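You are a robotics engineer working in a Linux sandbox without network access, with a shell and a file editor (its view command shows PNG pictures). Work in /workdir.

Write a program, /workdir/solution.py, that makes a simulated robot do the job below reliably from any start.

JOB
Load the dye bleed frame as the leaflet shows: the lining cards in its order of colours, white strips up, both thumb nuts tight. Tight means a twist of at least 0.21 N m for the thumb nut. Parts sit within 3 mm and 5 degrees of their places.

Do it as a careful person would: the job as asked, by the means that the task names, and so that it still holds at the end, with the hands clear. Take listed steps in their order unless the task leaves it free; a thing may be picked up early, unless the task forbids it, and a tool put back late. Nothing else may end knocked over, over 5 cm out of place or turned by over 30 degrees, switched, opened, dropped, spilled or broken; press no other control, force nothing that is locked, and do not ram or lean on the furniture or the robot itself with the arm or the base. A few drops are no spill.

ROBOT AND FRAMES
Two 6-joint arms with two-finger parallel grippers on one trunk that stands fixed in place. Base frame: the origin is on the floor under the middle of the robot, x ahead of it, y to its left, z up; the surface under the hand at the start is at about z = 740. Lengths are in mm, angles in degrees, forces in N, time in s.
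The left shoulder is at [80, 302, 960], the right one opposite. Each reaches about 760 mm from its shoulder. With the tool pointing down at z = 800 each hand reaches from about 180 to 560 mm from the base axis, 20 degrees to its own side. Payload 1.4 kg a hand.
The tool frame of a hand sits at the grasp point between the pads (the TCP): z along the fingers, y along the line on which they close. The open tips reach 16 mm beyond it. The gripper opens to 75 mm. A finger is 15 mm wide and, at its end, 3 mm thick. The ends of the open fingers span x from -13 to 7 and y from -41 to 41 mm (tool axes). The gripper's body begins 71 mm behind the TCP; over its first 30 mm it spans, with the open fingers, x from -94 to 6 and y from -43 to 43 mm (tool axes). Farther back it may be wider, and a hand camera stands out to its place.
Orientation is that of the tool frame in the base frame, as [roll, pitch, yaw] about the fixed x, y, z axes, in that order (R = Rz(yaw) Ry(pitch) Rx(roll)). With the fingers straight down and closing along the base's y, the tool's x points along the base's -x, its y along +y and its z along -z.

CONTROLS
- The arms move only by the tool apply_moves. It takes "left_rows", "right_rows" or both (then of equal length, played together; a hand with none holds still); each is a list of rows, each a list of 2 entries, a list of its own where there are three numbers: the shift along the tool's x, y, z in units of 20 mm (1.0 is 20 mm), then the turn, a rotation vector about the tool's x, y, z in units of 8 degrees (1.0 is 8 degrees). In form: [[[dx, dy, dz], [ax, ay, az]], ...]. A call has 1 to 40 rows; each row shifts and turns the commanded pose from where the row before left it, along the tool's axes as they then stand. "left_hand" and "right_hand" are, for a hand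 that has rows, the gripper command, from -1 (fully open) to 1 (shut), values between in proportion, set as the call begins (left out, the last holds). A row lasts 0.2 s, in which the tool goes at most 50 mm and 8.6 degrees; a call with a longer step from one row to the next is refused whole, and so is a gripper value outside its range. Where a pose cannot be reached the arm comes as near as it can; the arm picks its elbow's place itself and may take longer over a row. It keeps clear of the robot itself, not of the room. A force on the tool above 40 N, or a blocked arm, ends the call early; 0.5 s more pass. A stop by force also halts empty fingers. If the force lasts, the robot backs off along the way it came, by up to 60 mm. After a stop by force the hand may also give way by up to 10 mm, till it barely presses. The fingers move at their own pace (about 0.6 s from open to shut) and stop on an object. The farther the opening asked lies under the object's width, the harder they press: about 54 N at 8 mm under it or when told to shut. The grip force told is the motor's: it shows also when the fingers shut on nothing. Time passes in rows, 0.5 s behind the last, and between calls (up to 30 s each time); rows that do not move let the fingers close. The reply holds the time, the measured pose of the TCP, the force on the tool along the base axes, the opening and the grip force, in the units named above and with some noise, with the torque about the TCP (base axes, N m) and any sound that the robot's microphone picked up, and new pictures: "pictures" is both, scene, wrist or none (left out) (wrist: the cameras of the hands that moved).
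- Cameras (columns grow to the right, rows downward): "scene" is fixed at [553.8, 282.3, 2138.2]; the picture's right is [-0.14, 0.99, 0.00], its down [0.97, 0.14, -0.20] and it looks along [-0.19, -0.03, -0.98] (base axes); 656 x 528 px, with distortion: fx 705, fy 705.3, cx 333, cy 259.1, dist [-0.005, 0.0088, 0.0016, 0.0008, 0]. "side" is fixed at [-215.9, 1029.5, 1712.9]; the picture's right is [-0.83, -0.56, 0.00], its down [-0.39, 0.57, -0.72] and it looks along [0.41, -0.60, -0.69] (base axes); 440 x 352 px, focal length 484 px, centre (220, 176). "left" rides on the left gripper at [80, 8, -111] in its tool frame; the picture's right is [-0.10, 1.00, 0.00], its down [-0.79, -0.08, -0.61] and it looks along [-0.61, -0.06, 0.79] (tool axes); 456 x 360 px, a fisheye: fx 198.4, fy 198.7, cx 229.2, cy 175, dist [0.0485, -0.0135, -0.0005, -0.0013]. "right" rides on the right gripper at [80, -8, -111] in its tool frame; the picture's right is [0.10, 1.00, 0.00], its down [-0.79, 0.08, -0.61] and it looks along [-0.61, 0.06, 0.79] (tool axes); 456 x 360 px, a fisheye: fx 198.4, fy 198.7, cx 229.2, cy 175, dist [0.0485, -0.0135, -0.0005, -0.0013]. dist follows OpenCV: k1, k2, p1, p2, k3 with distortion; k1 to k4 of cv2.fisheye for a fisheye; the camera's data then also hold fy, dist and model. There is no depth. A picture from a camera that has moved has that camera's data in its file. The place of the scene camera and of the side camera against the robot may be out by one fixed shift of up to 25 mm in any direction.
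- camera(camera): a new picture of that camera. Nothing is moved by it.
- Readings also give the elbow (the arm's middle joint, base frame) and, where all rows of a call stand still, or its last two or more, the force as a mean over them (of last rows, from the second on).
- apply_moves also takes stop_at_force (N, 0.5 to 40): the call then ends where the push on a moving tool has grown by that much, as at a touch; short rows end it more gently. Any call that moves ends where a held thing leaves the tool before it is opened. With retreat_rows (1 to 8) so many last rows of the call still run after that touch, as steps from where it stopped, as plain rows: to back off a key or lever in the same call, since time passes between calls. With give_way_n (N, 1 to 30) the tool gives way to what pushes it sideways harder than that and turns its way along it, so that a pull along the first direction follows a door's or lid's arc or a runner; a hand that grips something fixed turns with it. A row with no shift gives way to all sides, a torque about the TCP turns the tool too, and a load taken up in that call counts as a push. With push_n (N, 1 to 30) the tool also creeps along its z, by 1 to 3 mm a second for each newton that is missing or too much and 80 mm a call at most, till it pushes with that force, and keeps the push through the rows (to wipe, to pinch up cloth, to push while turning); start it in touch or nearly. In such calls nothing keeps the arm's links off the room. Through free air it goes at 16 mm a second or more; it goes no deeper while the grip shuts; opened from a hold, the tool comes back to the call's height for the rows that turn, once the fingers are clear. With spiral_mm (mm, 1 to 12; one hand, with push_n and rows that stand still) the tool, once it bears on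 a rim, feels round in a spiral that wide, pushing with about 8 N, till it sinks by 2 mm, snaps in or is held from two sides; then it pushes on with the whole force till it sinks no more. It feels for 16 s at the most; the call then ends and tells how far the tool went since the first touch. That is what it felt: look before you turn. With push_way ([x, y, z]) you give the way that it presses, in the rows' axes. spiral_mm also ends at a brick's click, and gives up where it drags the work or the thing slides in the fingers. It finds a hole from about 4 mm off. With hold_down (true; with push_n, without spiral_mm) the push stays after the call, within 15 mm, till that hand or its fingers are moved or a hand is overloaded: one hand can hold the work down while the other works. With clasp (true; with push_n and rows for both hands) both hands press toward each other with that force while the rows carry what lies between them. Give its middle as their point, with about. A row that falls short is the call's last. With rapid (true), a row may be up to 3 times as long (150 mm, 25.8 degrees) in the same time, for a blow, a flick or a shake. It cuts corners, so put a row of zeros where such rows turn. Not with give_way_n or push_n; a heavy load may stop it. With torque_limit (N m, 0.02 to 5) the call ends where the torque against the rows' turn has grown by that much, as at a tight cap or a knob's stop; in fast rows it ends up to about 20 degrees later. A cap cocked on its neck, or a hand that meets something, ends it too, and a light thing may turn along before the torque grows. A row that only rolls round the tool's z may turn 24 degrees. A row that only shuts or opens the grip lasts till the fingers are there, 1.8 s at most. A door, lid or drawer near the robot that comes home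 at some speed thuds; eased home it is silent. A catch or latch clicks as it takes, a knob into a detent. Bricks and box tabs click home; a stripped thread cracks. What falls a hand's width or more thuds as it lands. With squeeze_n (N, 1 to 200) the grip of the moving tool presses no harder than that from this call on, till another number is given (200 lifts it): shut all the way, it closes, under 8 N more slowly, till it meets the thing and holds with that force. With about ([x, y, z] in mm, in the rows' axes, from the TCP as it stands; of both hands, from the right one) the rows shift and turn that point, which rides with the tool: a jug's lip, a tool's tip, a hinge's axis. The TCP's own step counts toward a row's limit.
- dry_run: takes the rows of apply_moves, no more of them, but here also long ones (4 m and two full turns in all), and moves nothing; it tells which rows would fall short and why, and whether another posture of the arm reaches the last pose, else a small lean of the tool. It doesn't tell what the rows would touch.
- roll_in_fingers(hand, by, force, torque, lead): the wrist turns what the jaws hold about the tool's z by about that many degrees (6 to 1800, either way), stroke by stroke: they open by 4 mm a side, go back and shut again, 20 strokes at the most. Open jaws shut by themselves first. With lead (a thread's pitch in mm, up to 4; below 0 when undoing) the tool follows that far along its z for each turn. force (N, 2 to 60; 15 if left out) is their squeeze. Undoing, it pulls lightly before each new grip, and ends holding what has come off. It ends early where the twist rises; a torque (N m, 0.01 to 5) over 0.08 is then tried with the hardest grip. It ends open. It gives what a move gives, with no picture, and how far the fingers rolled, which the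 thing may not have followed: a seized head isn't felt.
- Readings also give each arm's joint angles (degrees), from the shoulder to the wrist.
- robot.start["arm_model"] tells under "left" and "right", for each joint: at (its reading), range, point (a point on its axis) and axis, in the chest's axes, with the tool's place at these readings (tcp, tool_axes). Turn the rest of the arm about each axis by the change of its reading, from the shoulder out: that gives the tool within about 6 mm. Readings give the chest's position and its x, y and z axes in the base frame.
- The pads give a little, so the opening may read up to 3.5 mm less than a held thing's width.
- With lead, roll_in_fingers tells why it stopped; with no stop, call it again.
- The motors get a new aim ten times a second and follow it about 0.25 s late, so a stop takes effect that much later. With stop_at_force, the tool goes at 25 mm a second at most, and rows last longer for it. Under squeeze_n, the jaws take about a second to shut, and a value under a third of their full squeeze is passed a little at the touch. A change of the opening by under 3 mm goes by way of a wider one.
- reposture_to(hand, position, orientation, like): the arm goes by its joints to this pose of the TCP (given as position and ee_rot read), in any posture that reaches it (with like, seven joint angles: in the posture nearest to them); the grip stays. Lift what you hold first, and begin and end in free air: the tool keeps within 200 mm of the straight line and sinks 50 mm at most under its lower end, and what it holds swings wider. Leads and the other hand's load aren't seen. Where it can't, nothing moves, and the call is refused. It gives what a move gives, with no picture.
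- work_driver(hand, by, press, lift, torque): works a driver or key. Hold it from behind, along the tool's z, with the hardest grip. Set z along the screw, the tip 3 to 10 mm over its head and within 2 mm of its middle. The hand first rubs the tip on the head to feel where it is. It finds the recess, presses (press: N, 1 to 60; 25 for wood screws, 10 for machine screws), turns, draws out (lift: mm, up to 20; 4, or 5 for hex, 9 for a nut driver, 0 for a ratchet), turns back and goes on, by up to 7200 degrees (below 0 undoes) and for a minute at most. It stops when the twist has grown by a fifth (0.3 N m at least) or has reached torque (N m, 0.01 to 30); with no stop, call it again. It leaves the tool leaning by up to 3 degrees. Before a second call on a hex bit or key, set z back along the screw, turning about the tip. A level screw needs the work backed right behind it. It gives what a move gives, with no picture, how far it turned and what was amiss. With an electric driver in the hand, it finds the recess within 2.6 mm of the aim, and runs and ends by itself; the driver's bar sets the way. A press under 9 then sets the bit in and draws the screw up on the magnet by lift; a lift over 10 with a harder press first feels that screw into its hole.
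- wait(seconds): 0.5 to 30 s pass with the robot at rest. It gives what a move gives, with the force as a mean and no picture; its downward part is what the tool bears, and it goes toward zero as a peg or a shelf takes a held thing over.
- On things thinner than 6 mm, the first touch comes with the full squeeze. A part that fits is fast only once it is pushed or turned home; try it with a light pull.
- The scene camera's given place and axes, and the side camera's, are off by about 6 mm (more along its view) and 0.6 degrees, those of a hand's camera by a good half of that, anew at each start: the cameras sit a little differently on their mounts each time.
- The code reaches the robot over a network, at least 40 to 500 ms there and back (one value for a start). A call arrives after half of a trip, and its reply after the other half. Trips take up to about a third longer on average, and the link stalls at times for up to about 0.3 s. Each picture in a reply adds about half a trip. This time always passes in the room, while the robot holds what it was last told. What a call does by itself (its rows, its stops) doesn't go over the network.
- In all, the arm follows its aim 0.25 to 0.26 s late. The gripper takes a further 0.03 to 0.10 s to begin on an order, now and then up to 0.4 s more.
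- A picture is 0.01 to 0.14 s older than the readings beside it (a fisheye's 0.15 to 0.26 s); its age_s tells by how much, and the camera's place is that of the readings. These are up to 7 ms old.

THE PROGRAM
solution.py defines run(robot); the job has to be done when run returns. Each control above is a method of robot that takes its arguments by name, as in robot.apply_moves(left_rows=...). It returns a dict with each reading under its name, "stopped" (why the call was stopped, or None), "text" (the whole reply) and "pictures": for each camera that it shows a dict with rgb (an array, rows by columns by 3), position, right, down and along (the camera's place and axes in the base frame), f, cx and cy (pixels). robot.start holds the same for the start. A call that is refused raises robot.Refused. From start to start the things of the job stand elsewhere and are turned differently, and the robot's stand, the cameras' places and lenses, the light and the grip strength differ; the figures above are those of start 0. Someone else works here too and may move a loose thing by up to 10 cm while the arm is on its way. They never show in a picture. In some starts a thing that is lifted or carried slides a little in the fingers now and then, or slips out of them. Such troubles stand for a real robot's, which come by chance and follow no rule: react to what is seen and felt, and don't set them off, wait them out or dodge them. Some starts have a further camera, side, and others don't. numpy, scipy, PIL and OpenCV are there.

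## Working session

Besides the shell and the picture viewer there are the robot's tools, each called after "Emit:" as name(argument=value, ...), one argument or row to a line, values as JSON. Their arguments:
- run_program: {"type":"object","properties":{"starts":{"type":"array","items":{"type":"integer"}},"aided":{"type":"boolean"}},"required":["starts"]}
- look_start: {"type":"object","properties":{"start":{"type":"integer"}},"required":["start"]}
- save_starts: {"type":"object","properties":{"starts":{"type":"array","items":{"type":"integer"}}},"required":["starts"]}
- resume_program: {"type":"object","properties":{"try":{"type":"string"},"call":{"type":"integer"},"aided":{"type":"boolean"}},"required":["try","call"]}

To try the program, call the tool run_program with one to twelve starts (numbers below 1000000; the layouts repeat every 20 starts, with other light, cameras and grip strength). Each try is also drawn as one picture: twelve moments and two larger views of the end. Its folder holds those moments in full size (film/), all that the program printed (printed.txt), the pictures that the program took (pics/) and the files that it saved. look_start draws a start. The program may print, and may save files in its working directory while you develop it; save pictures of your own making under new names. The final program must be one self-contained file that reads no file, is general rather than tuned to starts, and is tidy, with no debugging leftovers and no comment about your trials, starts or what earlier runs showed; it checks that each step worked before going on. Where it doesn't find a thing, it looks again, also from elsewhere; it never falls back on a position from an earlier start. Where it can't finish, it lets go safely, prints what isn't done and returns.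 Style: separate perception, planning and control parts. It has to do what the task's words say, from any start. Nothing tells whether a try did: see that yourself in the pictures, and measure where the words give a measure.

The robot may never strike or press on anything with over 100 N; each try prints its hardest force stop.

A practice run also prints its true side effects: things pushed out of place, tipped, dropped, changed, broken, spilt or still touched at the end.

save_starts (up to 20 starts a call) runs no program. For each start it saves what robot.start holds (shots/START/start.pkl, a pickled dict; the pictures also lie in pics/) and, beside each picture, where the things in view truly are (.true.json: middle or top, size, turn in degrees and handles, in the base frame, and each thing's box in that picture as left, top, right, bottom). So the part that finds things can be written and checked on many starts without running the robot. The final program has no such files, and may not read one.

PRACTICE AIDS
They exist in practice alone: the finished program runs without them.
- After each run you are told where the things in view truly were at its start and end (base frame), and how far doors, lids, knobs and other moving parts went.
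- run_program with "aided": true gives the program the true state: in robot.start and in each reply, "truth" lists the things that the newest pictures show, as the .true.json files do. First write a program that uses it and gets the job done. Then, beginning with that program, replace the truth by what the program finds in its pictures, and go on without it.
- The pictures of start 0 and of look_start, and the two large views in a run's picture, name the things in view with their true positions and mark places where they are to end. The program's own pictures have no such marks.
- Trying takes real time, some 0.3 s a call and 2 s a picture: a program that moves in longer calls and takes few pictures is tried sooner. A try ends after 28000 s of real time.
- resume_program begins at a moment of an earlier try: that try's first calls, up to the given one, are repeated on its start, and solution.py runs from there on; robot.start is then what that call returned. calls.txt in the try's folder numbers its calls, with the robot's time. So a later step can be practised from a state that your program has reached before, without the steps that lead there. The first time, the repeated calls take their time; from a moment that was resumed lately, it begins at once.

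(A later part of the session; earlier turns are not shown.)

```bash
cd /workdir && cat src/50_planning.py
```

```text
# ======================================================================================
# Planning: grips, placements, viewpoints and routes that are within reach and clear of things.
# Options are compared by their cost; an option that cannot be done costs infinitely much.
# ======================================================================================

LEAST_MARGIN, LEAST_GAP, TIP_CLEARANCE, ROUTE_GAP = 1.5, 1.0, 2.5, 15.0
FINGERTIP, MOST_LEAN, STANDING_COST = 15.7, 50.0, 8.0
LEAN_COSTS = {lean: (abs(lean - 14) / 22) ** 3 for lean in range(-10, 41, 5)}
PARKED = np.array([-85.0, -5.0, 100.0, 75.0, 90.0, 0.0])
SURROUNDINGS = [([Block(1500, 4000, BENCH - 30, BENCH, x=950), Block(256, 874, 783, 848, x=51)]
                 + [Rod(45, 848, 1020, SHOULDER[0], sign * SHOULDER[1]) for sign in (1, -1)], np.eye(4))]


class Handling:
    """How a kind of part is gripped: the fingertips' height over its underside, the most that it may
    be tilted sideways while it is put in, the squeeze, how much wider than it the fingers open, and
    the choice of leans and of places along it."""

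    def __init__(self, tips, most_tilt=0.0, squeeze=200.0, spare=15.0, leans=None, offsets=(0.0,)):
        self.tips, self.most_tilt, self.squeeze, self.spare = tips, most_tilt, squeeze, spare
        self.leans, self.offsets = leans or LEAN_COSTS, offsets


HANDLING = {PIN: Handling(39.0), PLATE: Handling(-1.5, 10.0), TOP_PLATE: Handling(0.0, 8.0), WASHER: Handling(-2.5),
            NUT: Handling(6.5), RAIL: Handling(2.0),
            PIN_BY_ENDS: Handling(-0.5, leans={-20: 1.5, -10: 1, 0: 0.5, 15: 0.5, 30: 1}, offsets=span(4.5, 1.5)),
            FALLEN_PIN: Handling(-0.5, spare=9.0, leans={-30: 1.5, -15: 1, 0: 0.3, 15: 0, 30: 0.6, 43: 2},
                                 offsets=(-22.0, -18.0, -9.0, 0.0, 9.0, 22.0)),
            **{card: Handling(-3.0, 10.0, squeeze=8.0) for card in CARDS.values()}}


class Gate:
    """A height at which a part's underside passes into something, and its corners that must pass."""

    def __init__(self, height, along=0.0, across=0.0):
        self.height, self.across = height, across
        self.corners = np.array([(x, y, 0.0) for x in (along, -along) for y in (across, -across)])


class Slot:
    """A part's seat on the base, and the gates on its way there."""

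    def __init__(self, kind, place, height, gates):
        self.kind, self.seat, self.gates = kind, shift(*place, height), gates

    def shape(self, deck):
        return self.kind.solids, deck @ self.seat


def assembly(colours):
    """The slots in the order in which the leaflet fills them."""
    slots, height = [Slot(PIN, hole, HOLE_FLOOR, [Gate(DECK)]) for hole in HOLES], DECK
    between_studs, between_pins = Gate(STUD_TOP, STUDS[0][0]), Gate(PIN_TOP, HOLES[0][0], PLATE.width / 2)
    for kind in [layer for colour in colours for layer in (PLATE, CARDS[colour])] + [PLATE]:
        slots.append(Slot(kind, (0, 0), height, [between_studs, between_pins]))
        height += kind.face
    slots.append(Slot(TOP_PLATE, (0, 0), height, [between_studs]))
    for kind, beneath in ((WASHER, TOP_PLATE), (NUT, WASHER)):
        height += beneath.face
        slots += [Slot(kind, stud, height, [Gate(STUD_TOP)]) for stud in STUDS]
    return slots


@functools.lru_cache
def hand_spheres(opening):
    """The hand as rows (x, y, z, radius) in the tool frame."""
    levels = [-71.0, -49.0, -30.0, -15.6, -7.0, 12.8, FINGERTIP]
    back, front = [-94, -68.6, -42.7, -29.4, -21.5, -5.3, -4.6], [9, 9, 8.7, 8.5, 8.2, 7.5, 5.8]
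    thick = [25, 20, 12, 6.3, 5.4, 3, 3]
    finger = []
    for z in np.r_[FINGERTIP:-40:-3.5, -45:-71:-6]:
        xs, ys = (np.linspace(start, end, int((end - start) / (4 if z > -40 else 8)) + 2) for start, end in (
            (np.interp(z, levels, back), np.interp(z, levels, front)), (0.0, np.interp(z, levels, thick))))
        finger += [(x, opening / 2 + y, z, 0) for x in xs for y in ys if x in xs[[0, -1]] or y in ys[[0, -1]]]
    body = [(x, y, -85, 14) for x in range(-84, 0, 16) for y in span(32, 16)]
    wrist = [(WRIST_IN_TOOL[0], 0, z, 38) for z in range(-120, -260, -25)]
    camera = [(x, 0, -122, 14) for x in range(0, 70, 14)] + [(86, 0, -116, 22)]
    return np.vstack([finger, np.multiply(finger, [1, -1, 1, 1]), body, wrist, camera])


def part_spheres(kind):
    body = kind.solids[0]
    if kind.is_round:
        return np.array([(0, 0, z, body.radius) for z in np.linspace(min(body.radius, kind.face / 2), kind.face, 8)])
    return (grid(*body.high[:2], 7.0).reshape(-1, 3) + body.top / 2 * UP)[:, [0, 1, 2, 2]]


def moved_spheres(pose, spheres):
    return np.c_[apply(pose, spheres[:, :3]), spheres[:, 3]]


def fingertips(opening):
    return np.array([(x, sign * (opening / 2 + 1.5), FINGERTIP) for x in (5.8, -4.6) for sign in (1, -1)])


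def opening_for(kind):
    return min(FULL_OPENING, kind.width + HANDLING[kind].spare)


class Obstacles:
    """The solids of some shapes and of the robot's surroundings, in the base frame."""

    def __init__(self, shapes):
        solids = [(solid, pose) for group, pose in SURROUNDINGS + shapes for solid in group if solid.planes is not None]
        corners = [apply(pose, solid.corners()) for solid, pose in solids]
        self.low, self.high = np.array([c.min(axis=0) for c in corners]), np.array([c.max(axis=0) for c in corners])
        self.planes = [(solid.planes * [1, 1, 1, -1]) @ inv(pose) for solid, pose in solids]

    def gap(self, spheres, pose, above=-np.inf, enough=25.0):
        """The least distance from the spheres to the solids that reach above some height."""
        points, radii = apply(pose, spheres[:, :3]).T.copy(), spheres[:, 3]
        low, high = (points - radii).min(axis=1) - enough, (points + radii).max(axis=1) + enough
        near = np.all((self.low < high) & (self.high > low), axis=1) & (self.high[:, 2] > above)
        return min([enough] + [((planes[:, :3] @ points + planes[:, 3:]).max(axis=0) - radii).min()
                               for planes in itertools.compress(self.planes, near)])


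def strain(arm, poses):
    """The cost of working near the ends of the arm's reach."""
    margin = min(joint_margin(arm.calibration.joints(pose)) for pose in poses)
    return 4 / margin if margin > LEAST_MARGIN else np.inf


def tightness(obstacles, tool, openings, doubt=0.0):
    """The cost of bringing the hand near to things, other than those beneath its fingertips."""
    level = apply(tool, fingertips(openings[0]))[:, 2].min() + 0.6
    gap = min(obstacles.gap(hand_spheres(opening), tool, level) for opening in openings) - doubt
    return 5 / gap if gap > LEAST_GAP else np.inf


def cheapest(options, further, patience=np.inf):
    """The best of (cost, option) pairs; `further` gives an option's remaining cost and its plan."""
    best = np.inf, None
    for cost, option in sorted(options, key=lambda pair: pair[0]):
        if cost >= best[0] or patience <= 0:
            break
        more, plan = further(*option)
        patience -= more < np.inf
        if cost + more < best[0]:
            best = cost + more, plan
    return best


def yaws_for(kind):
    return np.arange(0.0, 360.0, kind.period or 15.0)


def grip_on(kind, lean, offset=0.0, side=0.0):
    """The tool's pose in the frame of a part that it grips."""
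    attitude = pointing(0, lean, side)
    higher_tip = apply(attitude, fingertips(kind.width))[:, 2].reshape(2, 2).min(axis=0).max()
    middle = apply(attitude, [1 + 0.07 * lean, 0, FINGERTIP - 3])
    return shift(offset - middle[0], -middle[1], HANDLING[kind].tips - higher_tip) @ attitude


class Grasp:
    """A way to pick a thing up: the turn of its frame, and the tool's pose in the turned frame."""

    def __init__(self, yaw, grip):
        self.yaw, self.grip = yaw, grip

    def tool(self, thing, world):
        """The tool's pose, and by how much it had to be raised to keep the fingertips off the floor."""
        tool = thing.pose @ turn(z=self.yaw) @ self.grip
        tips, floor = self.footing(tool, thing, world)
        rise = max(0.0, np.max(BENCH + floor - tips[:, 2] - np.repeat([0.0, 2.5], 4)))
        return shift(z=rise) @ tool, rise

    @staticmethod
    def footing(tool, thing, world):
        """The fingertips, shut and open, and the height of the floor beneath them."""
        tips = apply(tool, np.vstack([fingertips(thing.kind.width), fingertips(opening_for(thing.kind))]))
        return tips, floor_under(tips, world.shapes_near(thing), height_of(thing.pose) + 2)


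@functools.lru_cache
def grips_for(kind, plain):
    """Rows (cost, grip, the part's pose in the tool frame if the grip had no sideways tilt)."""
    leans, offsets, sides = HANDLING[kind].leans, HANDLING[kind].offsets, [0.0]
    if kind in LAYERS and not plain:
        offsets, sides = span(8, 8), span(12, 2)
    return [(leans[lean] + abs(offset) / 30 + abs(side) / 8 + (side / 7) ** 2,
             grip_on(kind, lean, offset, side), inv(grip_on(kind, lean, offset)))
            for lean, offset, side in itertools.product(leans, offsets, sides)]


def remembered(cost):
    """A function of a pose that is worked out once for each pose."""
    known = functools.lru_cache(None)(lambda numbers: cost(np.reshape(numbers, (4, 4))))
    return lambda pose: known(tuple(pose.ravel()))


def plan_grasp(arm, thing, world, onward=lambda held: 0.0, plain=False, obstacles=None):
    """The best grasp, given the `onward` cost of a part's pose in the tool frame: (cost, grasp)."""
    kind, obstacles = thing.kind, obstacles or Obstacles(world.shapes(but=thing))

    def further(grasp):
        tool = thing.pose @ turn(z=grasp.yaw) @ grasp.grip
        cost = strain(arm, [tool, shift(z=22) @ tool])
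        if cost < np.inf:
            tool, rise = grasp.tool(thing, world)
            overlap = kind.face - HANDLING[kind].tips - rise
            cost += 3 / overlap if overlap > 2.2 else np.inf
            cost += 3 * (rise > 0 and np.ptp(grasp.footing(tool, thing, world)[1]) > 1)
            cost += tightness(obstacles, tool, [kind.width, opening_for(kind)])
        return cost, grasp

    return cheapest([(cost + onward(held), (Grasp(yaw, grip),)) for cost, grip, held in grips_for(kind, plain)
                     for yaw in yaws_for(kind)], further)


class Placement:
    """A way to put a held part in: its attitude on the seat, and the height of its release."""

    def __init__(self, attitude, drop):
        self.attitude, self.drop = attitude, drop


def plan_placement(arm, kind, held, seat, rise, obstacles, most=0.0):
    """The best placement of a part that comes down from `rise` mm above, tilted by so much at most.
    The fingertips stay clear of what is beneath, or they would drag it along as they open."""
    options = []
    tips = apply(inv(held), fingertips(kind.width) + TIP_CLEARANCE * UP)
    lowest = np.vstack([tips] + [solid.corners() for solid in kind.solids])
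    for yaw, side in itertools.product(yaws_for(kind), span(most, 2)):
        attitude = turn(z=yaw) @ turn(x=side)
        tool, drop = seat @ attitude @ inv(held), 0.5 - apply(attitude, lowest)[:, 2].min()
        cost = abs(side) / (most + 1) * 3 + strain(arm, [shift(z=drop) @ tool, shift(z=rise + drop) @ tool])
        options.append((cost, (attitude, tool, drop)))

    def further(attitude, tool, least):
        return cheapest([(0.15 * extra, (least + extra,)) for extra in (0, 2, 4, 6, 8, 11)], lambda drop: (
            tightness(obstacles, shift(z=drop) @ tool, [kind.width + 8]), Placement(attitude, drop)))

    return cheapest(options, further)


def plan_filling(arm, slot, held, world, obstacles):
    seat = world.base.pose @ slot.seat
    return plan_placement(arm, slot.kind, held, seat, slot.gates[0].height + 6 - height_of(seat),
                          obstacles, HANDLING[slot.kind].most_tilt)


def filling_cost(arm, slot, kind, world):
    """The cost of filling a slot with a kind of part, as a function of its pose in the tool frame.
    A fallen pin that cannot go in as it is held can still be stood on the bench and gripped anew."""
    obstacles = Obstacles(world.shapes())

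    def cost(held):
        if kind is not FALLEN_PIN:
            return plan_filling(arm, slot, held, world, obstacles)[0]
        if abs(inv(held)[0, 3]) < 15 or tilt_of(stood_up(held)) < 180 - MOST_LEAN:
            return np.inf
        return min(plan_filling(arm, slot, stood_up(held), world, obstacles)[0], STANDING_COST)

    return remembered(cost)


def distance_from(arm, pose):
    return norm(pose[:2, 3] - mirrored(arm.side, shift(*SHOULDER))[:2, 3])


def resting_places(kind, world, carrier, taker, onward, count=25):
    """Free places on the bench or on rails from which `taker` can go on with a part: (cost, (seat,))."""
    obstacles, body = Obstacles(world.shapes()), part_spheres(kind)
    spots = [(shift(*point), np.arange(0.0, 180.0, 180.0 if kind.is_round else 22.5), 1.0)
             for point in (BENCH_MIDDLE + grid(*BENCH_EXTENT, 20.0)).reshape(-1, 3)
             if depth_within(world.outline, point) > kind.solids[0].reach + 12]
    spots += [(tray.pose @ shift(along, row, RAIL_TOP), [0.0], 0.0) for tray in world.trays for row in TRAY_ROWS
              for along in span(92 - kind.solids[0].reach, 20) if tray.kind is TRAY and kind in LAYERS]
    options, places, core = [], [], np.array([[0, 0, 2, kind.width / 2]])
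    for spot_pose, yaws, cost in spots:
        far = np.array([distance_from(arm, spot_pose) for arm in (carrier, taker)])
        if far.max() < 630 and obstacles.gap(core, spot_pose, spot_pose[2, 3] + 1) > 8:
            options += [(cost + np.sum(((far - 360) / 170) ** 4), spot_pose @ turn(z=yaw)) for yaw in yaws]
    for cost, seat in sorted(options, key=lambda option: option[0]):
        room = obstacles.gap(body, seat, seat[2, 3] + 1)
        if room > 8 and len(places) < count:
            cost += 12 / room + plan_grasp(taker, Thing(kind, seat), world, onward, True, obstacles)[0]
            places += [(cost, (seat,))] * bool(cost < np.inf)
    return places


def plan_rest(arm, kind, held, places, obstacles):
    """Where and how to put a held part down: (cost, (seat, placement))."""
    def further(seat):
        cost, placement = plan_placement(arm, kind, held, seat, 15, obstacles)
        return cost, (seat, placement)

    return cheapest(places, further, patience=6)


class Relay:
    """A way to take a part to one of some places, gripped as a `kind` whose frame is `turned`."""

    def __init__(self, carrier, thing, world, places, kind, turned):
        self.carrier, self.kind, self.pose = carrier, kind, thing.pose @ turned
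        self.places = [(cost, (seat @ turned,)) for cost, (seat,) in places]
        obstacles = Obstacles(world.shapes(but=thing))
        self.onward = remembered(lambda held: plan_rest(carrier, kind, held, self.places, obstacles)[0] / 2)
        self.cost = plan_grasp(carrier, Thing(kind, self.pose), world, self.onward, obstacles=obstacles)[0]


def plan_relay(carriers, taker, thing, world, onward):
    """The best way to take a part to where `taker` can pick it up well, or None."""
    ways = [(thing.kind, np.eye(4))] + [(PIN_BY_ENDS, turn(z=90))] * (thing.kind is FALLEN_PIN)
    relays = []
    for carrier in carriers:
        places = resting_places(thing.kind, world, carrier, taker, onward)
        relays += [Relay(carrier, thing, world, places, *way) for way in ways]
    best = min(relays, key=lambda relay: relay.cost)
    return best if best.cost < np.inf else None


def ways_nearer(arm, thing):
    """Shifts that bring a thing nearer to an arm, the best first."""
    inward = np.r_[unit(mirrored(arm.side, shift(*SHOULDER))[:2, 3] - thing.pose[:2, 3]), 0]
    return [apply(turn(z=angle), length * inward) for length in (70, 50) for angle in (0, 15, -15, 30, -30, 45, -45)]


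def plan_slide(arm, tray, ways, world):
    """How to slide a tray by the first of some shifts that has room: (rail, grasp, shift), or None."""
    riders = [tray] + world.lying_on(tray)
    others = Obstacles([shape for shape in world.shapes() if not any(shape[1] is rider.pose for rider in riders)])
    rim = np.insert(tray.kind.solids[0].outline(1000 * UP)[::4, :3], 3, 0, axis=1)
    free = [way for way in ways
            if all(others.gap(rim, shift(*share * way) @ tray.pose, BENCH + 1) > 5 for share in (0.35, 0.7, 1.0))]
    obstacles = Obstacles(world.shapes(but=tray))

    def further(rail):
        cost, grasp = plan_grasp(arm, rail, world, plain=True, obstacles=obstacles)
        if grasp:
            cost += strain(arm, [shift(*free[0]) @ grasp.tool(rail, world)[0]])
        return cost, (rail, grasp, free[0])

    rails = [(np.hypot(along, across / 3) / 40, (Thing(RAIL, tray.pose @ shift(along, across, TRAY_FLOOR)),))
             for along in span(75, 25) for across in RAILS]
    return cheapest(rails, further)[1] if free else None


def viewpoint(arm, target, yaw, lean, distance, obstacles):
    """Joint angles for a look at a point, tipped outward as far as reach requires; or None."""
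    outward = target[:2] - mirrored(arm.side, shift(*SHOULDER))[:2, 3]
    facing = shift(*target) @ turn(z=np.degrees(np.arctan2(outward[1], outward[0])))
    for tip in range(0, 55, 5):
        tool = facing @ turn(y=-tip) @ pointing(yaw, lean) @ shift(-10, 0, -distance)
        joints = arm.calibration.joints(tool)
        if joint_margin(joints) > 2 * LEAST_MARGIN and obstacles.gap(hand_spheres(FULL_OPENING), tool) > 20:
            return joints
    return None


def raised(arm, joints, rise):
    """Joint angles that lift the tool: straight up if it reaches there, else by the shoulder."""
    tool = arm.calibration.tool(joints)
    upright = arm.calibration.joints(shift(z=rise) @ tool)
    if joint_margin(upright) > min(LEAST_MARGIN, joint_margin(joints)) - 1e-3:
        return upright
    return joints + np.eye(6)[1] * rise / arm.calibration.effects(joints, tool[:3, 3])[2, 1]


def plan_route(arm, goal, spheres, obstacles):
    """Joint angles, one for each row, that lead to the goal at the lowest level that is clear."""
    ends = [arm.joints, goal]
    tools = [arm.calibration.tool(joints) for joints in ends]
    heights = [np.min(apply(tool, spheres[:, :3])[:, 2] - spheres[:, 3]) - BENCH for tool in tools]
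    gaps = np.array([obstacles.gap(spheres, tool) for tool in tools])
    best_slack, best = -np.inf, None
    for level in (0, 40, 65, 90, 115, 145, 190, 250):
        first, last = (raised(arm, joints, max(0.0, level - height)) for joints, height in zip(ends, heights))
        path, slack = [], np.inf
        for start, end in ((ends[0], first), (first, last), (last, goal)):
            length = norm((arm.calibration.tool(end) - arm.calibration.tool(start))[:3, 3])
            rows = int(np.ceil(max(length / 28, np.abs(end - start).max() / 5.5) - 0.01))
            path += list(np.linspace(start, end, rows + 1)[1:])
        for joints in path[:-1]:
            tool = arm.calibration.tool(joints)
            wanted = np.min(gaps - 1.5 + 0.15 * norm([(tool - end)[:3, 3] for end in tools], axis=1))
            slack = min(slack, obstacles.gap(spheres, tool) - min(ROUTE_GAP, wanted))
            if slack < best_slack:
                break
        if slack > best_slack:
            best_slack, best = slack, path or [goal]
        if slack >= 0:
            break
    return best


def plan_stroke(arm, nut, world):
    """The best stroke about a nut with a given pose: (cost, (grip, first turn, last turn))."""
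    obstacles, strokes = Obstacles([world.leaflet.shape]), []
    for cost, grip, _ in grips_for(NUT, True):
        tools = [nut @ turn(z=yaw) @ grip for yaw in range(0, 360, 5)]
        costs = 2 * [strain(arm, [tool, shift(z=25) @ tool]) + tightness(obstacles, tool, [opening_for(NUT)], 5)
                     for tool in tools]
        strokes += [(cost + 60 / length + max(costs[last:last + length + 1]), (grip, 5.0 * (last + length), 5.0 * last))
                    for length in range(8, 41, 4) for last in range(len(tools))]
    return min(strokes, key=lambda stroke: stroke[0])
```

```bash
cd /workdir && cat src/60_control.py src/35_kit.py; cat dev/hung.py; cat dev/ed.py
```

```text
# ======================================================================================
# Control: one arm, moved in true bench coordinates in spite of its joints' friction.
# ======================================================================================

ROW_SHIFT, ROW_TURN, MOST_ROWS = 20.0, 8.0, 40
STILL = [[0.0, 0.0, 0.0], [0.0, 0.0, 0.0]]
JOINT_SCATTER = np.array([0.07, 0.17, 0.22, 0.17, 0.12, 0.10])
JOINT_SETS = [np.array(moving) for moving in itertools.product([False, True], repeat=6) if any(moving)]


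class Arm:
    """Keeps track of the commanded pose and learns how far each joint trails its command.
    `load` is the part in the fingers, with its pose in the tool frame."""

    def __init__(self, robot, side):
        self.robot, self.side = robot, side
        self.calibration = Calibration(side)
        self.lead_up = np.array([0.21, 0.66, 0.40, 0.22, 0.24, 0.25])
        self.lead_down = np.array([-0.21, -0.90, -0.58, -0.36, -0.24, -0.25])
        self.read(robot.start)
        self.aim, self.aim_known = forward(side, self.joints), True
        self.load = None

    def read(self, reply):
        side = self.side
        pose = shift(*reply[side + "_position"])
        pose[:3, :3] = Rotation.from_euler("xyz", reply[side + "_ee_rot"], degrees=True).as_matrix()
        self.reply, self.joints = reply, inverse(side, pose)
        self.opening = reply[side + "_grip_width"]
        self.moment = np.array(reply[side + "_moment"], float)

    @property
    def pose(self):
        return self.calibration.tool(self.joints)

    @property
    def load_shape(self):
        return self.load.kind.solids, self.pose @ self.load.pose

    def shapes(self):
        """Rough boxes around the arm and its hand."""
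        joints = [mirrored(self.side, shift(*SHOULDER))[:3, 3], self.reply[self.side + "_elbow"],
                  apply(self.pose, WRIST_IN_TOOL - WRIST_LINK * UP)]
        link = [Block(90, 90, -45, 45)]
        return ([(link, shift(*point)) for ends in zip(joints, joints[1:]) for point in np.linspace(*ends, 5)]
                + [([Block(140, 90, -265, -140, x=-60), Block(215, 115, -140, 15)], self.pose)])

    def spheres(self):
        hand = hand_spheres(3 * round(self.opening / 3))
        return np.vstack([hand, moved_spheres(self.load.pose, part_spheres(self.load.kind))]) if self.load else hand

    def is_parked(self):
        return np.abs(self.joints - PARKED).max() < 5

    def holds(self, kind):
        return -4 < self.opening - kind.width < 0.8

    def look(self):
        self.play([STILL], pictures="wrist")
        picture, mount = self.reply["pictures"][self.side], self.calibration.mount
        return View(picture, self.pose @ mount, hand_mask(picture, mount, self.opening))

    def watch_load(self, view, hidden_by=(), clear=False):
        """Checks how the load sits in the fingers. Only a `clear` view may refine what is known."""
        if not self.holds(self.load.kind):
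            raise Trouble(f"the {self.load.kind.name} has left the fingers")
        steady, slid = fit_held(view, self.load.kind, self.load_shape[1], hidden_by)
        if slid or (clear and steady.support > LEAST_SUPPORT):
            self.load.pose = inv(self.pose) @ (slid or steady).pose

    def rows_to(self, joints):
        """Rows that take the commanded pose to these joint angles, rounded as the robot rounds."""
        goal, rows = forward(self.side, joints.clip(JOINT_LOW + 0.3, JOINT_HIGH - 0.3)), []
        step = as_step(inv(self.aim) @ goal)
        for left in range(int(max(norm(step[:3]) / 48, norm(step[3:]) / 8.3)) + 1, 0, -1):
            step = as_step(inv(self.aim) @ goal) / left
            step = np.r_[step[:3].round(1), step[3:].round(2)]
            self.aim = self.aim @ motion(step)
            rows.append([(step[:3] / ROW_SHIFT).tolist(), (step[3:] / ROW_TURN).tolist()])
        return rows

    def play(self, rows, **options):
        for first in range(0, len(rows), MOST_ROWS):
            self.read(self.robot.apply_moves(**{self.side + "_rows": rows[first:first + MOST_ROWS]}, **options))
            if self.reply["stopped"]:
                self.aim, self.aim_known = forward(self.side, self.joints), False
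                raise Trouble(f"the {self.side} arm was stopped: {self.reply['stopped']}")

    def take_aim(self):
        """After a stop, makes the commanded pose known again. The hand must be in free air."""
        self.aim, self.aim_known = forward(self.side, self.joints + self.lead(0)), True
        self.read(self.robot.reposture_to(
            hand=self.side, position=self.aim[:3, 3].tolist(),
            orientation=Rotation.from_matrix(self.aim[:3, :3]).as_euler("xyz", degrees=True).tolist()))

    def lead(self, way):
        """By how much the command must lead joints that move up (1), down (-1) or stay (0)."""
        return (self.lead_up + self.lead_down) / 2 + way * (self.lead_up - self.lead_down) / 2

    def learn_lead(self, way):
        surprise = (inverse(self.side, self.aim) - self.joints - self.lead(way)).clip(-0.4, 0.4)
        surprise *= 0.12 * np.abs(way)
        self.lead_up += surprise * np.where(way > 0, 1.0, 0.4)
        self.lead_down += surprise * np.where(way < 0, 1.0, 0.4)

    def follow(self, path, in_touch=False):
        """Moves through joint angles, one row each."""
        rows, trailing, start = [], self.joints, self.joints
        for joints in path:
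            trailing = trailing.clip(joints - 0.12, joints + 0.12)
            way = (joints - trailing) / 0.12
            rows += self.rows_to(joints + self.lead(way))
        self.play(rows)
        if self.aim_known and not in_touch:
            self.learn_lead(np.sign(way) * (way * (joints - start) > 1.5))

    def glide(self, goal, stride=8.0, in_touch=False):
        """Moves the tool straight to a pose, by `stride` mm a row."""
        self.follow([self.calibration.joints(pose) for pose in straight(self.pose, goal, stride)], in_touch)

    def rise(self, height, stride=8.0):
        self.follow(np.linspace(self.joints, raised(self, self.joints, height), int(height / stride) + 2)[1:], True)

    def miss(self, goal, point):
        """What is left of the way to a pose: the shift of a point of the tool, and the turn."""
        return np.r_[apply(goal, point) - apply(self.pose, point), as_step(goal @ inv(self.pose))[3:]]

    def effects(self, point):
        return self.calibration.effects(self.joints, apply(self.pose, point))

    def aiming_miss(self, goal, point, hover):
        """The miss that would be left if the shoulder alone lowered the point to the pose, and
        the joints' effects on it. Its third entry is the miss of the height of hovering."""
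        effects, along_dip = self.effects(point), np.eye(6)
        along_dip[:2, 2] = -effects[:2, 1] / effects[2, 1]
        return along_dip @ self.miss(goal, point) + [0, 0, hover, 0, 0, 0], along_dip @ effects

    def settle(self, goal, point, tolerance, hover=0.0, tries=10):
        """Brings a point of the tool to where the pose has it, moving as few joints as will do."""
        for attempt in range(tries + 1):
            miss, effects = self.aiming_miss(goal, point, hover)
            if within(miss / tolerance / (1 + 0.05 * attempt)):
                return True
            if attempt < tries:
                step = steadiest_step(effects / np.reshape(tolerance, (6, 1)), miss / tolerance)
                self.nudge(step)
        return False

    def nudge(self, step):
        goal = self.joints + step + self.lead(np.sign(step))
        self.play(self.rows_to((inverse(self.side, self.aim) + goal) / 2) + self.rows_to(goal))

    def dip(self, point, height):
        """Lowers a point of the tool to a height by the shoulder alone, which strays least."""
        step = np.zeros(6)
        step[1] = (BENCH + height - apply(self.pose, point)[2]) / self.effects(point)[2, 1]
        self.follow([self.joints + share * step for share in (0.25, 0.5, 0.75, 1.0)], in_touch=True)

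    def open(self, opening):
        self.play([STILL] * 2, **{self.side + "_hand": float(np.clip(1 - 2 * opening / FULL_OPENING, -1, 1))})

    def let_go(self):
        kind, self.load = self.load.kind, None
        self.open(kind.width + 10)

    def shut(self, squeeze):
        self.play([STILL] * 9, squeeze_n=squeeze, **{self.side + "_hand": 1.0})


def straight(start, goal, stride):
    shifted, turned = goal[:3, 3] - start[:3, 3], as_step(goal @ inv(start))[3:]
    count = int(max(norm(shifted) / stride, norm(turned) / min(7.0, stride / 2))) + 1
    return [shift(*(start[:3, 3] + share * shifted)) @ turn(*(share * turned)) @ shift(*-start[:3, 3]) @ start
            for share in np.arange(1, count + 1) / count]


def within(miss):
    """Whether a miss, in units of its tolerances, is small enough."""
    return max(norm(miss[:2]), abs(miss[2]), norm(miss[3:5]), abs(miss[5])) < 1


def steadiest_step(effects, miss):
    """The joint step that leaves the least miss, counting the scatter of every joint it moves."""
    scatter = np.square(effects * JOINT_SCATTER).sum(axis=0)
    best_cost, best = np.inf, None
    for moving in JOINT_SETS:
        step = np.zeros(6)
        used = effects[:, moving]
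        step[moving] = np.linalg.solve(used.T @ used + 0.02 * np.eye(moving.sum()), used.T @ miss)
        cost = np.square(miss - effects @ step).sum() + scatter[moving].sum()
        if cost < best_cost:
            best_cost, best = cost, step
    return best


# ======================================================================================
# The kit. A part's frame lies in the middle of its underside, x along its length.
# Bevelled parts are modelled as small as they look.
# ======================================================================================


class Kind:
    """A kind of thing: its solids, the height of its upper face, its width, and the turn after
    which it looks the same (0 for round things)."""

    def __init__(self, name, solids, face, width, period=180):
        self.name, self.solids, self.face, self.width, self.period = name, solids, face, width, period
        self.is_round = period == 0


HOLES = [(27.0, 35.0), (27.0, -35.0), (-27.0, 35.0), (-27.0, -35.0)]
STUDS = [(43.0, 0.0), (-43.0, 0.0)]
DECK, HOLE_FLOOR, PIN_TOP, STUD_TOP, TRAY_FLOOR, RAIL_TOP = 18.0, 4.0, 64.0, 86.0, 4.0, 12.0

MOUTHS = [Mark(5.4, DECK, *hole) for hole in HOLES]
SHANKS = [Rod(4, DECK, STUD_TOP, *stud) for stud in STUDS]
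BASE = Kind("base", [Block(129.6, 95.7, 0, DECK, tint="filled")] + MOUTHS + SHANKS
            + [Block(14, 70, 0, DECK - 1, end, traced=None, tint="plain") for end in (-52, 52)], DECK, 96)
DECK_LINES = ([Rod(6.5, DECK - 1, DECK, *hole) for hole in HOLES] + [Block(4, 98, 14, DECK, x) for x in (-65, 65)]
              + [Block(132, 4, 14, DECK, 0, y) for y in (-48, 48)])
PIN = Kind("pin", [Rod(5, 0, 60, traced=("sides", "top", "bottom"), tint="steel", chamfer=1.5)], 60, 10, 0)
FALLEN_PIN = Kind("fallen pin", [Roller(5, 60, 1.5, tint="steel")]
                  + [Patch(3.5, 0, end, tint="not steel") for end in (-38, 38)], 5, 10)
PIN_BY_ENDS = Kind("fallen pin (by its ends)", [Roller(5, 60, 1.5, crosswise=True)], 5, 60)
ROLLERS = [FALLEN_PIN, PIN_BY_ENDS]
PLATE = Kind("plate", [Block(75, 57, 0, 6, traced="all", tint="pale", bevel=1.5)], 6, 58)
CARDS = {colour: Kind(colour + " card", [Block(74.7, 56.7, 0, 3, traced="silhouette", tint=colour),
                                         Block(18.1, 53.7, 3, 3, tone=1, tint="plain")], 3, 57)
         for colour in ("red", "green", "yellow", "purple")}
TOP_PLATE = Kind("top plate", [Block(116, 56, 0, 8, traced="all", tone=-1, tint="dark")]
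                 + [Mark(4.7, 8, *stud, tone=0) for stud in STUDS], 8, 56)
WASHER = Kind("washer", [Rod(12, 0, 3, traced=("top", "bottom"), tint="yellow"), Mark(4.5, 3, tone=0)], 3, 24, 0)
NUT = Kind("thumb nut", [Rod(14, 5, 16, traced=("sides", "top", "bottom"), tone=-1, tint="dark"),
                         Rod(9, 0, 5, traced=(), tone=-1), Mark(6.9, 16, tone=1, tint="bright"), Mark(4.3, 16)],
           16, 28, 0)
LAYERS = [*CARDS.values(), TOP_PLATE, PLATE]

TRAY_ROWS = (-100.0, 0.0, 100.0)
RAILS = [row + side for row in TRAY_ROWS for side in (-16.0, 16.0)]
RAIL = Kind("rail", [Block(20, 5.6, 0, RAIL_TOP - TRAY_FLOOR)], RAIL_TOP - TRAY_FLOOR, 5.6)
TRAY = Kind("tray", [Block(210, 270, 0, TRAY_FLOOR, tint="filled")]
            + [Block(189, 5.6, TRAY_FLOOR, RAIL_TOP, 0, rail) for rail in RAILS], TRAY_FLOOR, 210)
HOMES = {PIN: [shift(x, 21.5, TRAY_FLOOR) for x in (-66.0, -22.0, 22.0, 66.0)],
         WASHER: [shift(x, -25.0, RAIL_TOP) for x in (-30.0, 30.0)]}
PIN_TRAY = Kind("pin tray", [Block(228, 83, 0, TRAY_FLOOR, tint="filled"), Block(168, 26, TRAY_FLOOR, 18, 0, 21.5)]
                + [Block(14, 26, TRAY_FLOOR, RAIL_TOP, *home[:2, 3], traced=None, tint="yellow")
                   for home in HOMES[WASHER]], TRAY_FLOOR, 83, 360)
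LEAFLET_HEIGHT, LEAFLET_SLOPE, LEAFLET_ROW = 303.0, 60.0, 88.0
LEAFLET = Kind("leaflet", [Block(LEAFLET_HEIGHT, 425, -20, 0)], 0, 425, 360)

FIXTURES = {TRAY: 2, PIN_TRAY: 1, BASE: 1}
PARTS = {**dict.fromkeys(LAYERS, 1), PLATE: 5, NUT: 2, WASHER: 2}
KIT = {**FIXTURES, **PARTS, PIN: 4}


def is_same_part(kind, other):
    return kind is other or {kind, other} <= {PIN, *ROLLERS}


def stood_up(held):
    """The pose of a fallen pin in the tool frame as that of a pin whose top is the gripped end."""
    return held @ turn(z=180 * (inv(held)[0, 3] < 0)) @ FALLEN_PIN.solids[0].laid



# ---- harness: resume after a hung top plate, or before the second arm's calibration
if '5019' in os.getcwd():
    RESUME='/workdir/runs/029_start5019/snap13.pkl';LIMIT=15
    _restore=restore
    def restore(j,path):
        _restore(j,path);j.scene=None;j.world.loose=[t for t in j.world.loose if t.kind is not TOP_PLATE]
        for a in j.arms: a.take_aim()
        f=j.fill
        def fill(s):
            if s.kind is TOP_PLATE and not j.begun: j.begun=s
            return f(s)
        j.fill=fill
else:
    RESUME='/workdir/runs/029_start5001/snap05.pkl';LIMIT=14
def sub(f,a,b):
    f='/workdir/src/'+f.replace('.py','')+'.py' if '/' not in f else f
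    s=open(f).read();assert s.count(a)==1,(f,s.count(a),a);open(f,'w').write(s.replace(a,b))
def between(f,a,b,new):
    f='/workdir/src/'+f.replace('.py','')+'.py' if '/' not in f else f
    s=open(f).read();assert s.count(a)==1,(f,s.count(a),a);i=s.index(a);j=s.index(b,i+len(a)) if b else len(s);open(f,'w').write(s[:i]+new+s[j:])
```

```bash
cd /workdir && cat dev/trace.py; cat dev/snap.py; cat src/65_insertion.py
```

```text
# ---- development tracing
import time,traceback,pickle,os
np.set_printoptions(precision=2,suppress=True,linewidth=220)
OUT=open('out.txt','w');CLOCK=[0,0];JOB=[None];NP=[0];LAST=[None]
def say(*a): print('%6.1f #%d'%tuple(CLOCK),*a,file=OUT,flush=True)
def keep(view,items,tag,others=()):
    s=2;im=cv2.resize(view.rgb[:,:,::-1],None,fx=s,fy=s,interpolation=cv2.INTER_CUBIC)
    for solids,pose in items:
        o=visible_outline(view,solids,pose,[x for x in list(items)+list(others) if x[1] is not pose])
        for (u,v) in view.project(apply(pose,o[:,:3])): cv2.circle(im,(int(((u+.5)*s-.5)*4),int(((v+.5)*s-.5)*4)),2,(0,0,255),-1,cv2.LINE_AA,2)
    NP[0]+=1;n='v%03d_%s.jpg'%(NP[0],tag.replace(' ','')[:12]);cv2.imwrite(n,im[:520] if im.shape[0]<800 else im);return n[:4]
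def wrapf(owner,name,after=None,before=None):
    f=owner[name] if isinstance(owner,dict) else getattr(owner,name)
    def g(*a,**k):
        if before: before(*a,**k)
        r=f(*a,**k)
        if after: after(r,*a,**k)
        return r
    if isinstance(owner,dict): owner[name]=g
    else: setattr(owner,name,g)
G=globals()
def _read(r,s,reply):
    s.force=np.array(reply[s.side+'_contact_force'],float);CLOCK[0]=max(CLOCK[0],reply['t']);CLOCK[1]+=reply is not s.robot.start
    t=reply.get('text','');i=t.find('chest axes');t=t[t.find(']]',i)+2:].strip() if i>=0 else ''
    t=' '.join(l for l in t.split('\n') if 'picture' not in l and l.strip())
    if t and reply is not s.robot.start: say('  TEXT',t[:200])
    if norm(s.force)>22: say('  FORCE',s.force)
    if CLOCK[0]>4500: raise Stop()
wrapf(Arm,'read',_read)
VIEWS=[]
def _look(r,s): LAST[0]=r;VIEWS.append((CLOCK[1],s.side,r.picture,r.pose,s.calibration.mount,s.opening,s.joints,s.reply.get('truth')))
wrapf(Arm,'look',_look)
FITS=[];QUIET=[0]
wrapf(World,'spot',before=lambda *a:QUIET.__setitem__(0,1),after=lambda r,w,v,k,h:(QUIET.__setitem__(0,0),v.rgb.shape[0]<400 and say('  seek',k.name,[t.pose[:2,3] for t in r],keep(v,[t.shape for t in r],'seek'))))
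wrapf(World,'suspects',lambda r,*a:say('  suspects',[(t.kind.name,t.pose[:3,3].round(),round(yaw_of(t.pose)),round(tilt_of(t.pose))) for t in r]))
wrapf(World,'add_from_top',before=lambda *a:QUIET.__setitem__(0,1),after=lambda r,w,v,d,k:(QUIET.__setitem__(0,0),say('  from frame',k.name,w.lacking(k),keep(v,[t.shape for t in w.loose[-1:]],'frame'))))
wrapf(World,'add_from_base',lambda r,w,s:say('  from base',[(t.kind.name,apply(inv(w.base.pose),t.pose[:3,3]).round()) for t in w.lying_on(w.base)]))
wrapf(World,'is_filled',lambda r,*a:r or say('  NOT FILLED'))
def _fit(tag):
    def after(r,view,kind,pose,*a,**k):
        if view.rgb.shape[0]>400 or QUIET[0]: return
        others=list([x for x in a if isinstance(x,(list,tuple))][0])
        if tag=='held':
            if r[1]: say('    SLID from sup %.2f ev %.0f'%(r[0].support,r[0].evidence))
            r=r[1] or r[0]
        say('   ',tag,kind.name,as_step(inv(pose)@r.pose),'sup %.2f ev %.0f z %.1f'%(r.support,r.evidence,height_of(r.pose)),keep(view,[(kind.solids,r.pose)],tag+kind.name,others))
        FITS.append((NP[0],tag,len(VIEWS)-1,kind.name,pose,r.pose,[(([k_ for k_,v in KINDS.items() if v.solids is s]+['shanks'])[0],p) for s,p in others]))
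    return after
KINDS={k.name:k for k in [BASE,PIN,FALLEN_PIN,PIN_BY_ENDS,PLATE,TOP_PLATE,WASHER,NUT,TRAY,PIN_TRAY,LEAFLET,RAIL]+list(CARDS.values())}
for n in('fit_level','fit_held','fit_seated'): wrapf(G,n,_fit(n[4:]))
wrapf(World,'sight',lambda r,w,view,thing,rough:say('sight',thing.kind.name,*((as_step(inv(thing.pose)@r.pose),'%.2f'%r.support) if r else ['NONE']),keep(view,[(thing.kind.solids,r.pose if r else thing.pose)],'sight',w.shapes_near(thing))))
wrapf(Calibration,'solve',lambda r,c,*a:say('  cal',c.side,c.offsets,c.origin[:2,3],'misfit %.1f'%r[1].max(),as_step(inv(camera_mount(c.side))@c.mount),len(c.mount_steps)))
wrapf(G,'camera_error',lambda r,*a:say('scene error',as_step(r)))
wrapf(World,'survey',lambda r,w,v:say('survey',[(t.kind.name[:5],)+tuple(int(x) for x in t.pose[:3,3]-[0,0,740]) for t in w.fixtures+w.loose if t.kind is not PIN],keep(v,w.shapes(),'survey')))
wrapf(G,'read_leaflet',lambda r,v,p:say('leaflet',r,keep(v,[(LEAFLET.solids,p)],'leaflet')))
wrapf(Job,'fill',before=lambda j,s:(say('=== FILL',len(j.world.built),s.kind.name),os.path.exists('snap%02d.pkl'%len(j.world.built)) or snapshot(j)))
wrapf(Job,'pick_up',before=lambda j,a,t,o:say('pick',a.side,t.kind.name,t.pose[:3,3]))
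wrapf(Job,'put_down',before=lambda j,a,p=():say('PUT down',a.side,len(p)))
wrapf(Job,'slide',before=lambda j,a,*p:say('DRAW',a.side))
wrapf(Job,'retrieve',before=lambda *a:say('RETRIEVE'));wrapf(Job,'lift_out',before=lambda *a:say('LIFT OUT'));wrapf(Job,'tighten',before=lambda *a:say('TIGHTEN'))
wrapf(G,'plan_stroke',lambda r,*a:say('  stroke cost %.1f lean %.0f'%(r[0],180-tilt_of(r[1][0])),r[1][1:]))
wrapf(Insertion,'enter',before=lambda c,g:say(' enter',g.height,'tilt %.0f drop %.1f lean %.0f'%(tilt_of(c.placement.attitude),c.placement.drop,180-tilt_of(c.arm.load.pose))),after=lambda r,c,g:say('  passed' if r else '  CAUGHT',g.height,c.slot.kind.name))
wrapf(Insertion,'lower',lambda r,c:r or say('  NOT DOWN'))
def truth_of(c):
    T=c.arm.reply.get('truth') or [];T=T['things'] if isinstance(T,dict) else T
    b=[t for t in T if t['name']=='frame base']
    if not b: return ''
    b=b[0];yaw=yaw_of(c.deck)+wrap(b['yaw']-yaw_of(c.deck),180);B=lying(*b['centre'][:2],yaw);k=c.slot.kind
    mine=apply(c.part(),[0,0,k.face/2]);t=[(apply(inv(B),t['centre']),t) for t in T if k.name.split()[-1] in t['name'] and (k is TOP_PLATE)==('top' in t['name'])]
    if not t: return 'T none'
    p,t=min(t,key=lambda x:norm(x[0]-mine));return 'T-est %s tilt %s/%.0f'%((p-mine).round(1),t['tilt'],tilt_of(c.part()))+('' if k.is_round else ' dyaw %.1f'%wrap(t['yaw']-yaw-yaw_of(c.part()),180))
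wrapf(Insertion,'watch',lambda r,c,*a,**k:say('      at',(c.part()[:3,3]-[*c.slot.seat[:2,3],0]).round(1),truth_of(c)))
def _shut(r,a,q): say('  shut %.1f'%a.opening,'tips',apply(a.pose,fingertips(a.opening))[:,2]-BENCH,a.force)
wrapf(Arm,'shut',_shut)
wrapf(Arm,'settle',lambda r,a,goal,point,tol,hover=0,**k:say('    settle',r,a.aiming_miss(goal,point,hover)[0]))
wrapf(Insertion,'excess',lambda r,c,g:say('  excess %.1f'%r,c.arm.force))
wrapf(Arm,'let_go',before=lambda a:say('  let go at',as_step(inv(JOB[0].world.base.pose)@a.load_shape[1]),a.force))
TW=[]
wrapf(Screwing,'swing',lambda r,s,a,b,press=0:press and TW.append('%.2f'%s.arm.moment[2]))
wrapf(Screwing,'stroke',lambda r,s,t:(say('   twist left %.1f turned %.0f'%(s.left_to_go(),s.first-r[0]),r[1],' '.join(TW)),TW.clear()))
_Tinit=Trouble.__init__
NT=[0]
def _ti(s,*a):
    _Tinit(s,*a);say('!!! TROUBLE',*a);NT[0]+=1
    if NT[0]>MAXT: raise Stop()
MAXT=9
Trouble.__init__=_ti
def snapshot(j):
    w=j.world;T=lambda t:(t.kind.name,t.pose,t.at_home)
    pickle.dump(dict(call=CLOCK[1],arms=[dict(aim=a.aim,lead_up=a.lead_up,lead_down=a.lead_down,cal={k:v for k,v in a.calibration.__dict__.items() if k!='sightings'}) for a in j.arms],err=j.scene_error,
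        outline=w.outline,leaflet=T(w.leaflet),fixtures=[T(t) for t in w.fixtures],loose=[T(t) for t in w.loose],built=[(k.name,s) for k,s in w.built]),open('snap%02d.pkl'%len(w.built),'wb'))
def restore(j,path):
    d=pickle.load(open(path,'rb'));w=j.world;T=lambda t:Thing(KINDS[t[0]],t[1],at_home=t[2] if len(t)>2 else t[0] in('pin','washer'))
    for a,s in zip(j.arms,d['arms']): a.calibration.__dict__.update(s.pop('cal'));a.__dict__.update(s)
    j.scene_error=d['err'];w.outline=d['outline'];w.leaflet=T(d['leaflet']);w.fixtures=[T(t) for t in d['fixtures']];w.loose=[T(t) for t in d['loose']];w.built=[(KINDS[k],s) for k,s in d['built']];CLOCK[1]=d['call']
    j.scene=True;j.read_order=lambda:list(CARDS)
    full=assembly;n=len(w.built);fill=j.fill;j.fill=lambda s,c=[0]:None if [x.seat.tolist() for x in full(list(CARDS))].index(s.seat.tolist())<n else fill(s)
class Stop(Exception): pass
def run(robot):
    j=Job(robot);JOB[0]=j
    if RESUME: restore(j,RESUME)
    cam=robot.camera
    def _stop(j,s):
        if len(j.world.built)>=LIMIT:
            for t in j.drawn: j.persist(j.push_back,t)
            raise Stop()
    wrapf(Job,'fill',before=_stop);wrapf(Job,'survey',lambda *a:CLOCK.__setitem__(1,CLOCK[1]+1))
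    try: j.run()
    except Stop: pass
    except Exception: say(traceback.format_exc())
    say('END built',len(j.world.built),'cpu %.0f'%time.process_time())
    pickle.dump((VIEWS,FITS),open('views.pkl','wb'))
    print('\n'*1500)
exec(open('/workdir/dev/lib.py').read())
KINDS={k.name:k for k in [BASE,PIN,FALLEN_PIN,PIN_BY_ENDS,PLATE,TOP_PLATE,WASHER,NUT,TRAY,PIN_TRAY,LEAFLET,RAIL]+list(CARDS.values())}
class R:
    start=start(0)
    class Refused(Exception): pass
def job(run,n):
    d=pickle.load(open(f'/workdir/runs/{run}/snap%02d.pkl'%n,'rb'));j=Job(R());w=j.world;T=lambda t:Thing(KINDS[t[0]],t[1],at_home=t[2] if len(t)>2 else t[0] in('pin','washer'))
    for a,s in zip(j.arms,d['arms']): a.calibration.__dict__.update(s.pop('cal'));a.__dict__.update(s)
    j.scene_error=d['err'];w.outline=d['outline'];w.leaflet=T(d['leaflet']);w.fixtures=[T(t) for t in d['fixtures']];w.loose=[T(t) for t in d['loose']];w.built=[(KINDS[k],s) for k,s in d['built']];j.call=d['call']
    return j
SLOTS=assembly(list(CARDS))
def describe(g):
    t=g.grip[:3,:3];return 'yaw %.0f lean %.0f side %.0f off %.0f'%(g.yaw,np.degrees(np.arcsin(t[0,2])),np.degrees(np.arcsin(t[2,1])),g.grip[0,3])
def view_of(v):
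    return View(v[2],v[3],hand_mask(v[2],v[4],v[5]))
def views(run): return pickle.load(open(f'/workdir/runs/{run}/views.pkl','rb'))

# ======================================================================================
# Control: leading a held part down to its seat, under the eye of the hand's camera.
# ======================================================================================

FINE, LOOSE = np.array([0.55, 0.55, 2.0, 1.5, 1.5, 1.0]), np.array([1.0, 1.0, 1.5, 1.5, 1.5, 1.5])
HOVER = 3.0


class Insertion:
    """`deck` is the base's pose as the hand last saw it; heights are those of the part's underside
    over the base's foot. `bias` shifts the aim along the direction that the camera judges worst."""

    def __init__(self, world, arm, slot, placement, bias):
        self.world, self.arm, self.slot, self.placement = world, arm, slot, placement
        self.deck, self.bias, self.planned_grip = world.base.pose, bias, arm.load.pose
        self.clear_height = slot.gates[0].height + 6

    def tool(self, height):
        part = self.deck @ shift(*self.slot.seat[:2, 3], height) @ self.placement.attitude @ shift(x=self.bias)
        return part @ inv(self.arm.load.pose)

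    def part(self):
        """The held part's pose on the base."""
        return inv(self.deck) @ self.arm.load_shape[1]

    def watch(self, doubt=5.0, clear=False):
        arm, view = self.arm, self.arm.look()
        if not arm.holds(self.slot.kind):
            raise Trouble(f"the {self.slot.kind.name} has left the fingers")
        self.deck = self.world.locate_base(view, doubt, [arm.load_shape])
        if self.slot.kind is not PIN:
            arm.watch_load(view, self.world.posts(self.deck), clear)
        elif clear:
            arm.watch_load(view.against([(MOUTHS, self.deck)]), self.world.posts(self.deck), clear)

    def has_swung(self):
        return norm(as_step(inv(self.planned_grip) @ self.arm.load.pose)[3:]) > 9

    def lead_down(self):
        """Takes the part as far down as the fingers go; tells whether it got there."""
        return all(self.enter(gate) for gate in self.slot.gates) and (self.slot.kind is NUT or self.lower())

    def align(self, height):
        """Holds the part just over a height, so that a dip of the shoulder brings it there."""
        arm, failures = self.arm, 0
        arm.glide(self.tool(height + HOVER + 0.5), 5)
        for _ in range(5):
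            self.watch()
            goal, point = self.tool(height), arm.load.pose[:3, 3]
            if failures > 1 or self.has_swung() or within(arm.aiming_miss(goal, point, HOVER)[0] / (1.4 * FINE)):
                break
            failures += not arm.settle(goal, point, FINE, HOVER)

    def enter(self, gate):
        arm = self.arm
        slack = gate.across * np.sin(np.radians(tilt_of(self.placement.attitude)))
        self.align(gate.height + slack)
        if self.has_swung():
            return False
        arm.dip(arm.load.pose[:3, 3], height_of(self.deck) + gate.height + slack - 3.5)
        arm.glide(self.tool(gate.height - slack - 7), 1.5, in_touch=True)
        self.watch()
        excess = self.excess(gate)
        if self.slot.kind is PIN and excess > -2:
            arm.load.pose = arm.load.pose @ shift(z=-excess)
        at_release = self.slot.seat[2, 3] + self.placement.drop + slack - gate.height
        return excess < max(-2.0, at_release + 1.5) and not self.has_swung()

    def excess(self, gate):
        """How far the highest of the corners that must pass is still above the gate."""
        return apply(self.part(), gate.corners)[:, 2].max() - gate.height

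    def lower(self):
        arm, slot = self.arm, self.slot
        height = slot.seat[2, 3] + (-1.0 if slot.kind is PIN else self.placement.drop)
        arm.glide(self.tool(height), 3, in_touch=True)
        for press in (0, 3):
            if self.part()[2, 3] > height + 3:
                arm.dip(arm.load.pose[:3, 3], height_of(self.deck) + height - press)
        self.watch()
        leeway = {PIN: 9, TOP_PLATE: 14, WASHER: 10}.get(slot.kind, 5)
        return self.part()[2, 3] < height + leeway and not self.has_swung()

    def withdraw(self):
        self.arm.rise(max(5.0, self.clear_height + 8 - self.part()[2, 3]), 4)

    def release(self):
        clear = self.tool(self.clear_height)
        self.arm.let_go()
        self.arm.glide(clear, 6, in_touch=True)


# ======================================================================================
# Control: screwing a thumb nut down, with a look and a new grip before each stroke.
# ======================================================================================

RISING_TWIST, FIRM_TWIST, TIGHT_TWIST = 0.17, 0.30, 0.46
MOST_STROKES = 70


class Screwing:
    """`nut` is the nut's pose as the hand last saw it; a stroke turns it from `first` to `last`."""

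    def __init__(self, world, arm, slot):
        self.world, self.arm, self.slot = world, arm, slot
        self.deck = world.base.pose
        self.nut = self.deck @ slot.seat @ shift(z=5)
        cost, (self.grip, self.first, self.last) = plan_stroke(arm, self.nut, world)
        if cost == np.inf:
            raise Trouble("the thumb nut cannot be turned where it is")

    def tool(self, yaw, press=0.0):
        return self.nut @ shift(z=-press) @ turn(z=yaw) @ self.grip

    def swing(self, first, last, press=0.0):
        yaws = np.linspace(first, last, int(abs(last - first) / 7.5) + 2)[1:]
        self.arm.follow([self.arm.calibration.joints(self.tool(yaw, press)) for yaw in yaws], in_touch=True)

    def left_to_go(self):
        return (inv(self.deck @ self.slot.seat) @ self.nut)[2, 3]

    def watch(self, view, expected):
        found = fit_seated(view, NUT, expected, [(SHANKS, self.deck)])
        if found.support > 0.3:
            self.nut = shift(*(found.pose - self.deck)[:3, 3]) @ self.deck

    def descend(self):
        """Brings the open fingers from above the nut to its sides."""
        view = self.arm.look()
        self.deck = self.world.locate_base(view, 120)
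        self.nut = self.deck @ self.slot.seat @ shift(z=5)
        self.watch(view, self.deck @ self.slot.seat)
        self.arm.glide(self.tool(self.first, -18), 6)
        self.arm.glide(self.tool(self.first), 5, in_touch=True)

    def take_hold(self):
        self.watch(self.arm.look(), self.nut @ shift(z=-2))
        self.arm.settle(self.tool(self.first), inv(self.grip)[:3, 3], LOOSE, tries=4)
        self.arm.shut(HANDLING[NUT].squeeze)
        if not self.arm.holds(NUT):
            raise Trouble("the fingers missed the thumb nut")

    def stroke(self, twist):
        """Turns the nut clockwise, the more slowly the more it resists, and lets go.
        Gives the turn at the end, and whether the nut was firm there."""
        yaw, firm_for = self.first, 0.0
        while yaw > self.last and twist < TIGHT_TWIST and firm_for < 40:
            step = min(yaw - self.last, 2.5 if twist >= RISING_TWIST else 20.0 if self.left_to_go() < 4 else 100.0)
            self.swing(yaw, yaw - step, 2.0)
            yaw, twist = yaw - step, self.arm.moment[2]
            firm_for = (firm_for + min(step, 2.5)) * (twist >= FIRM_TWIST)
        eased = yaw + 2 * (twist > RISING_TWIST)
        self.swing(eased, eased)
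        self.arm.open(opening_for(NUT))
        return yaw, twist >= TIGHT_TWIST or firm_for >= 40

    def tighten(self):
        """Goes on until the nut is firm in two strokes running."""
        was_firm = False
        for _ in range(MOST_STROKES):
            self.take_hold()
            yaw, is_firm = self.stroke(RISING_TWIST * was_firm)
            if was_firm and is_firm:
                self.arm.rise(25)
                if self.left_to_go() > 6:
                    raise Trouble("the thumb nut jams above its seat")
                return
            was_firm = is_firm
            self.swing(yaw, self.first)
        raise Trouble("the thumb nut does not get tight")
```

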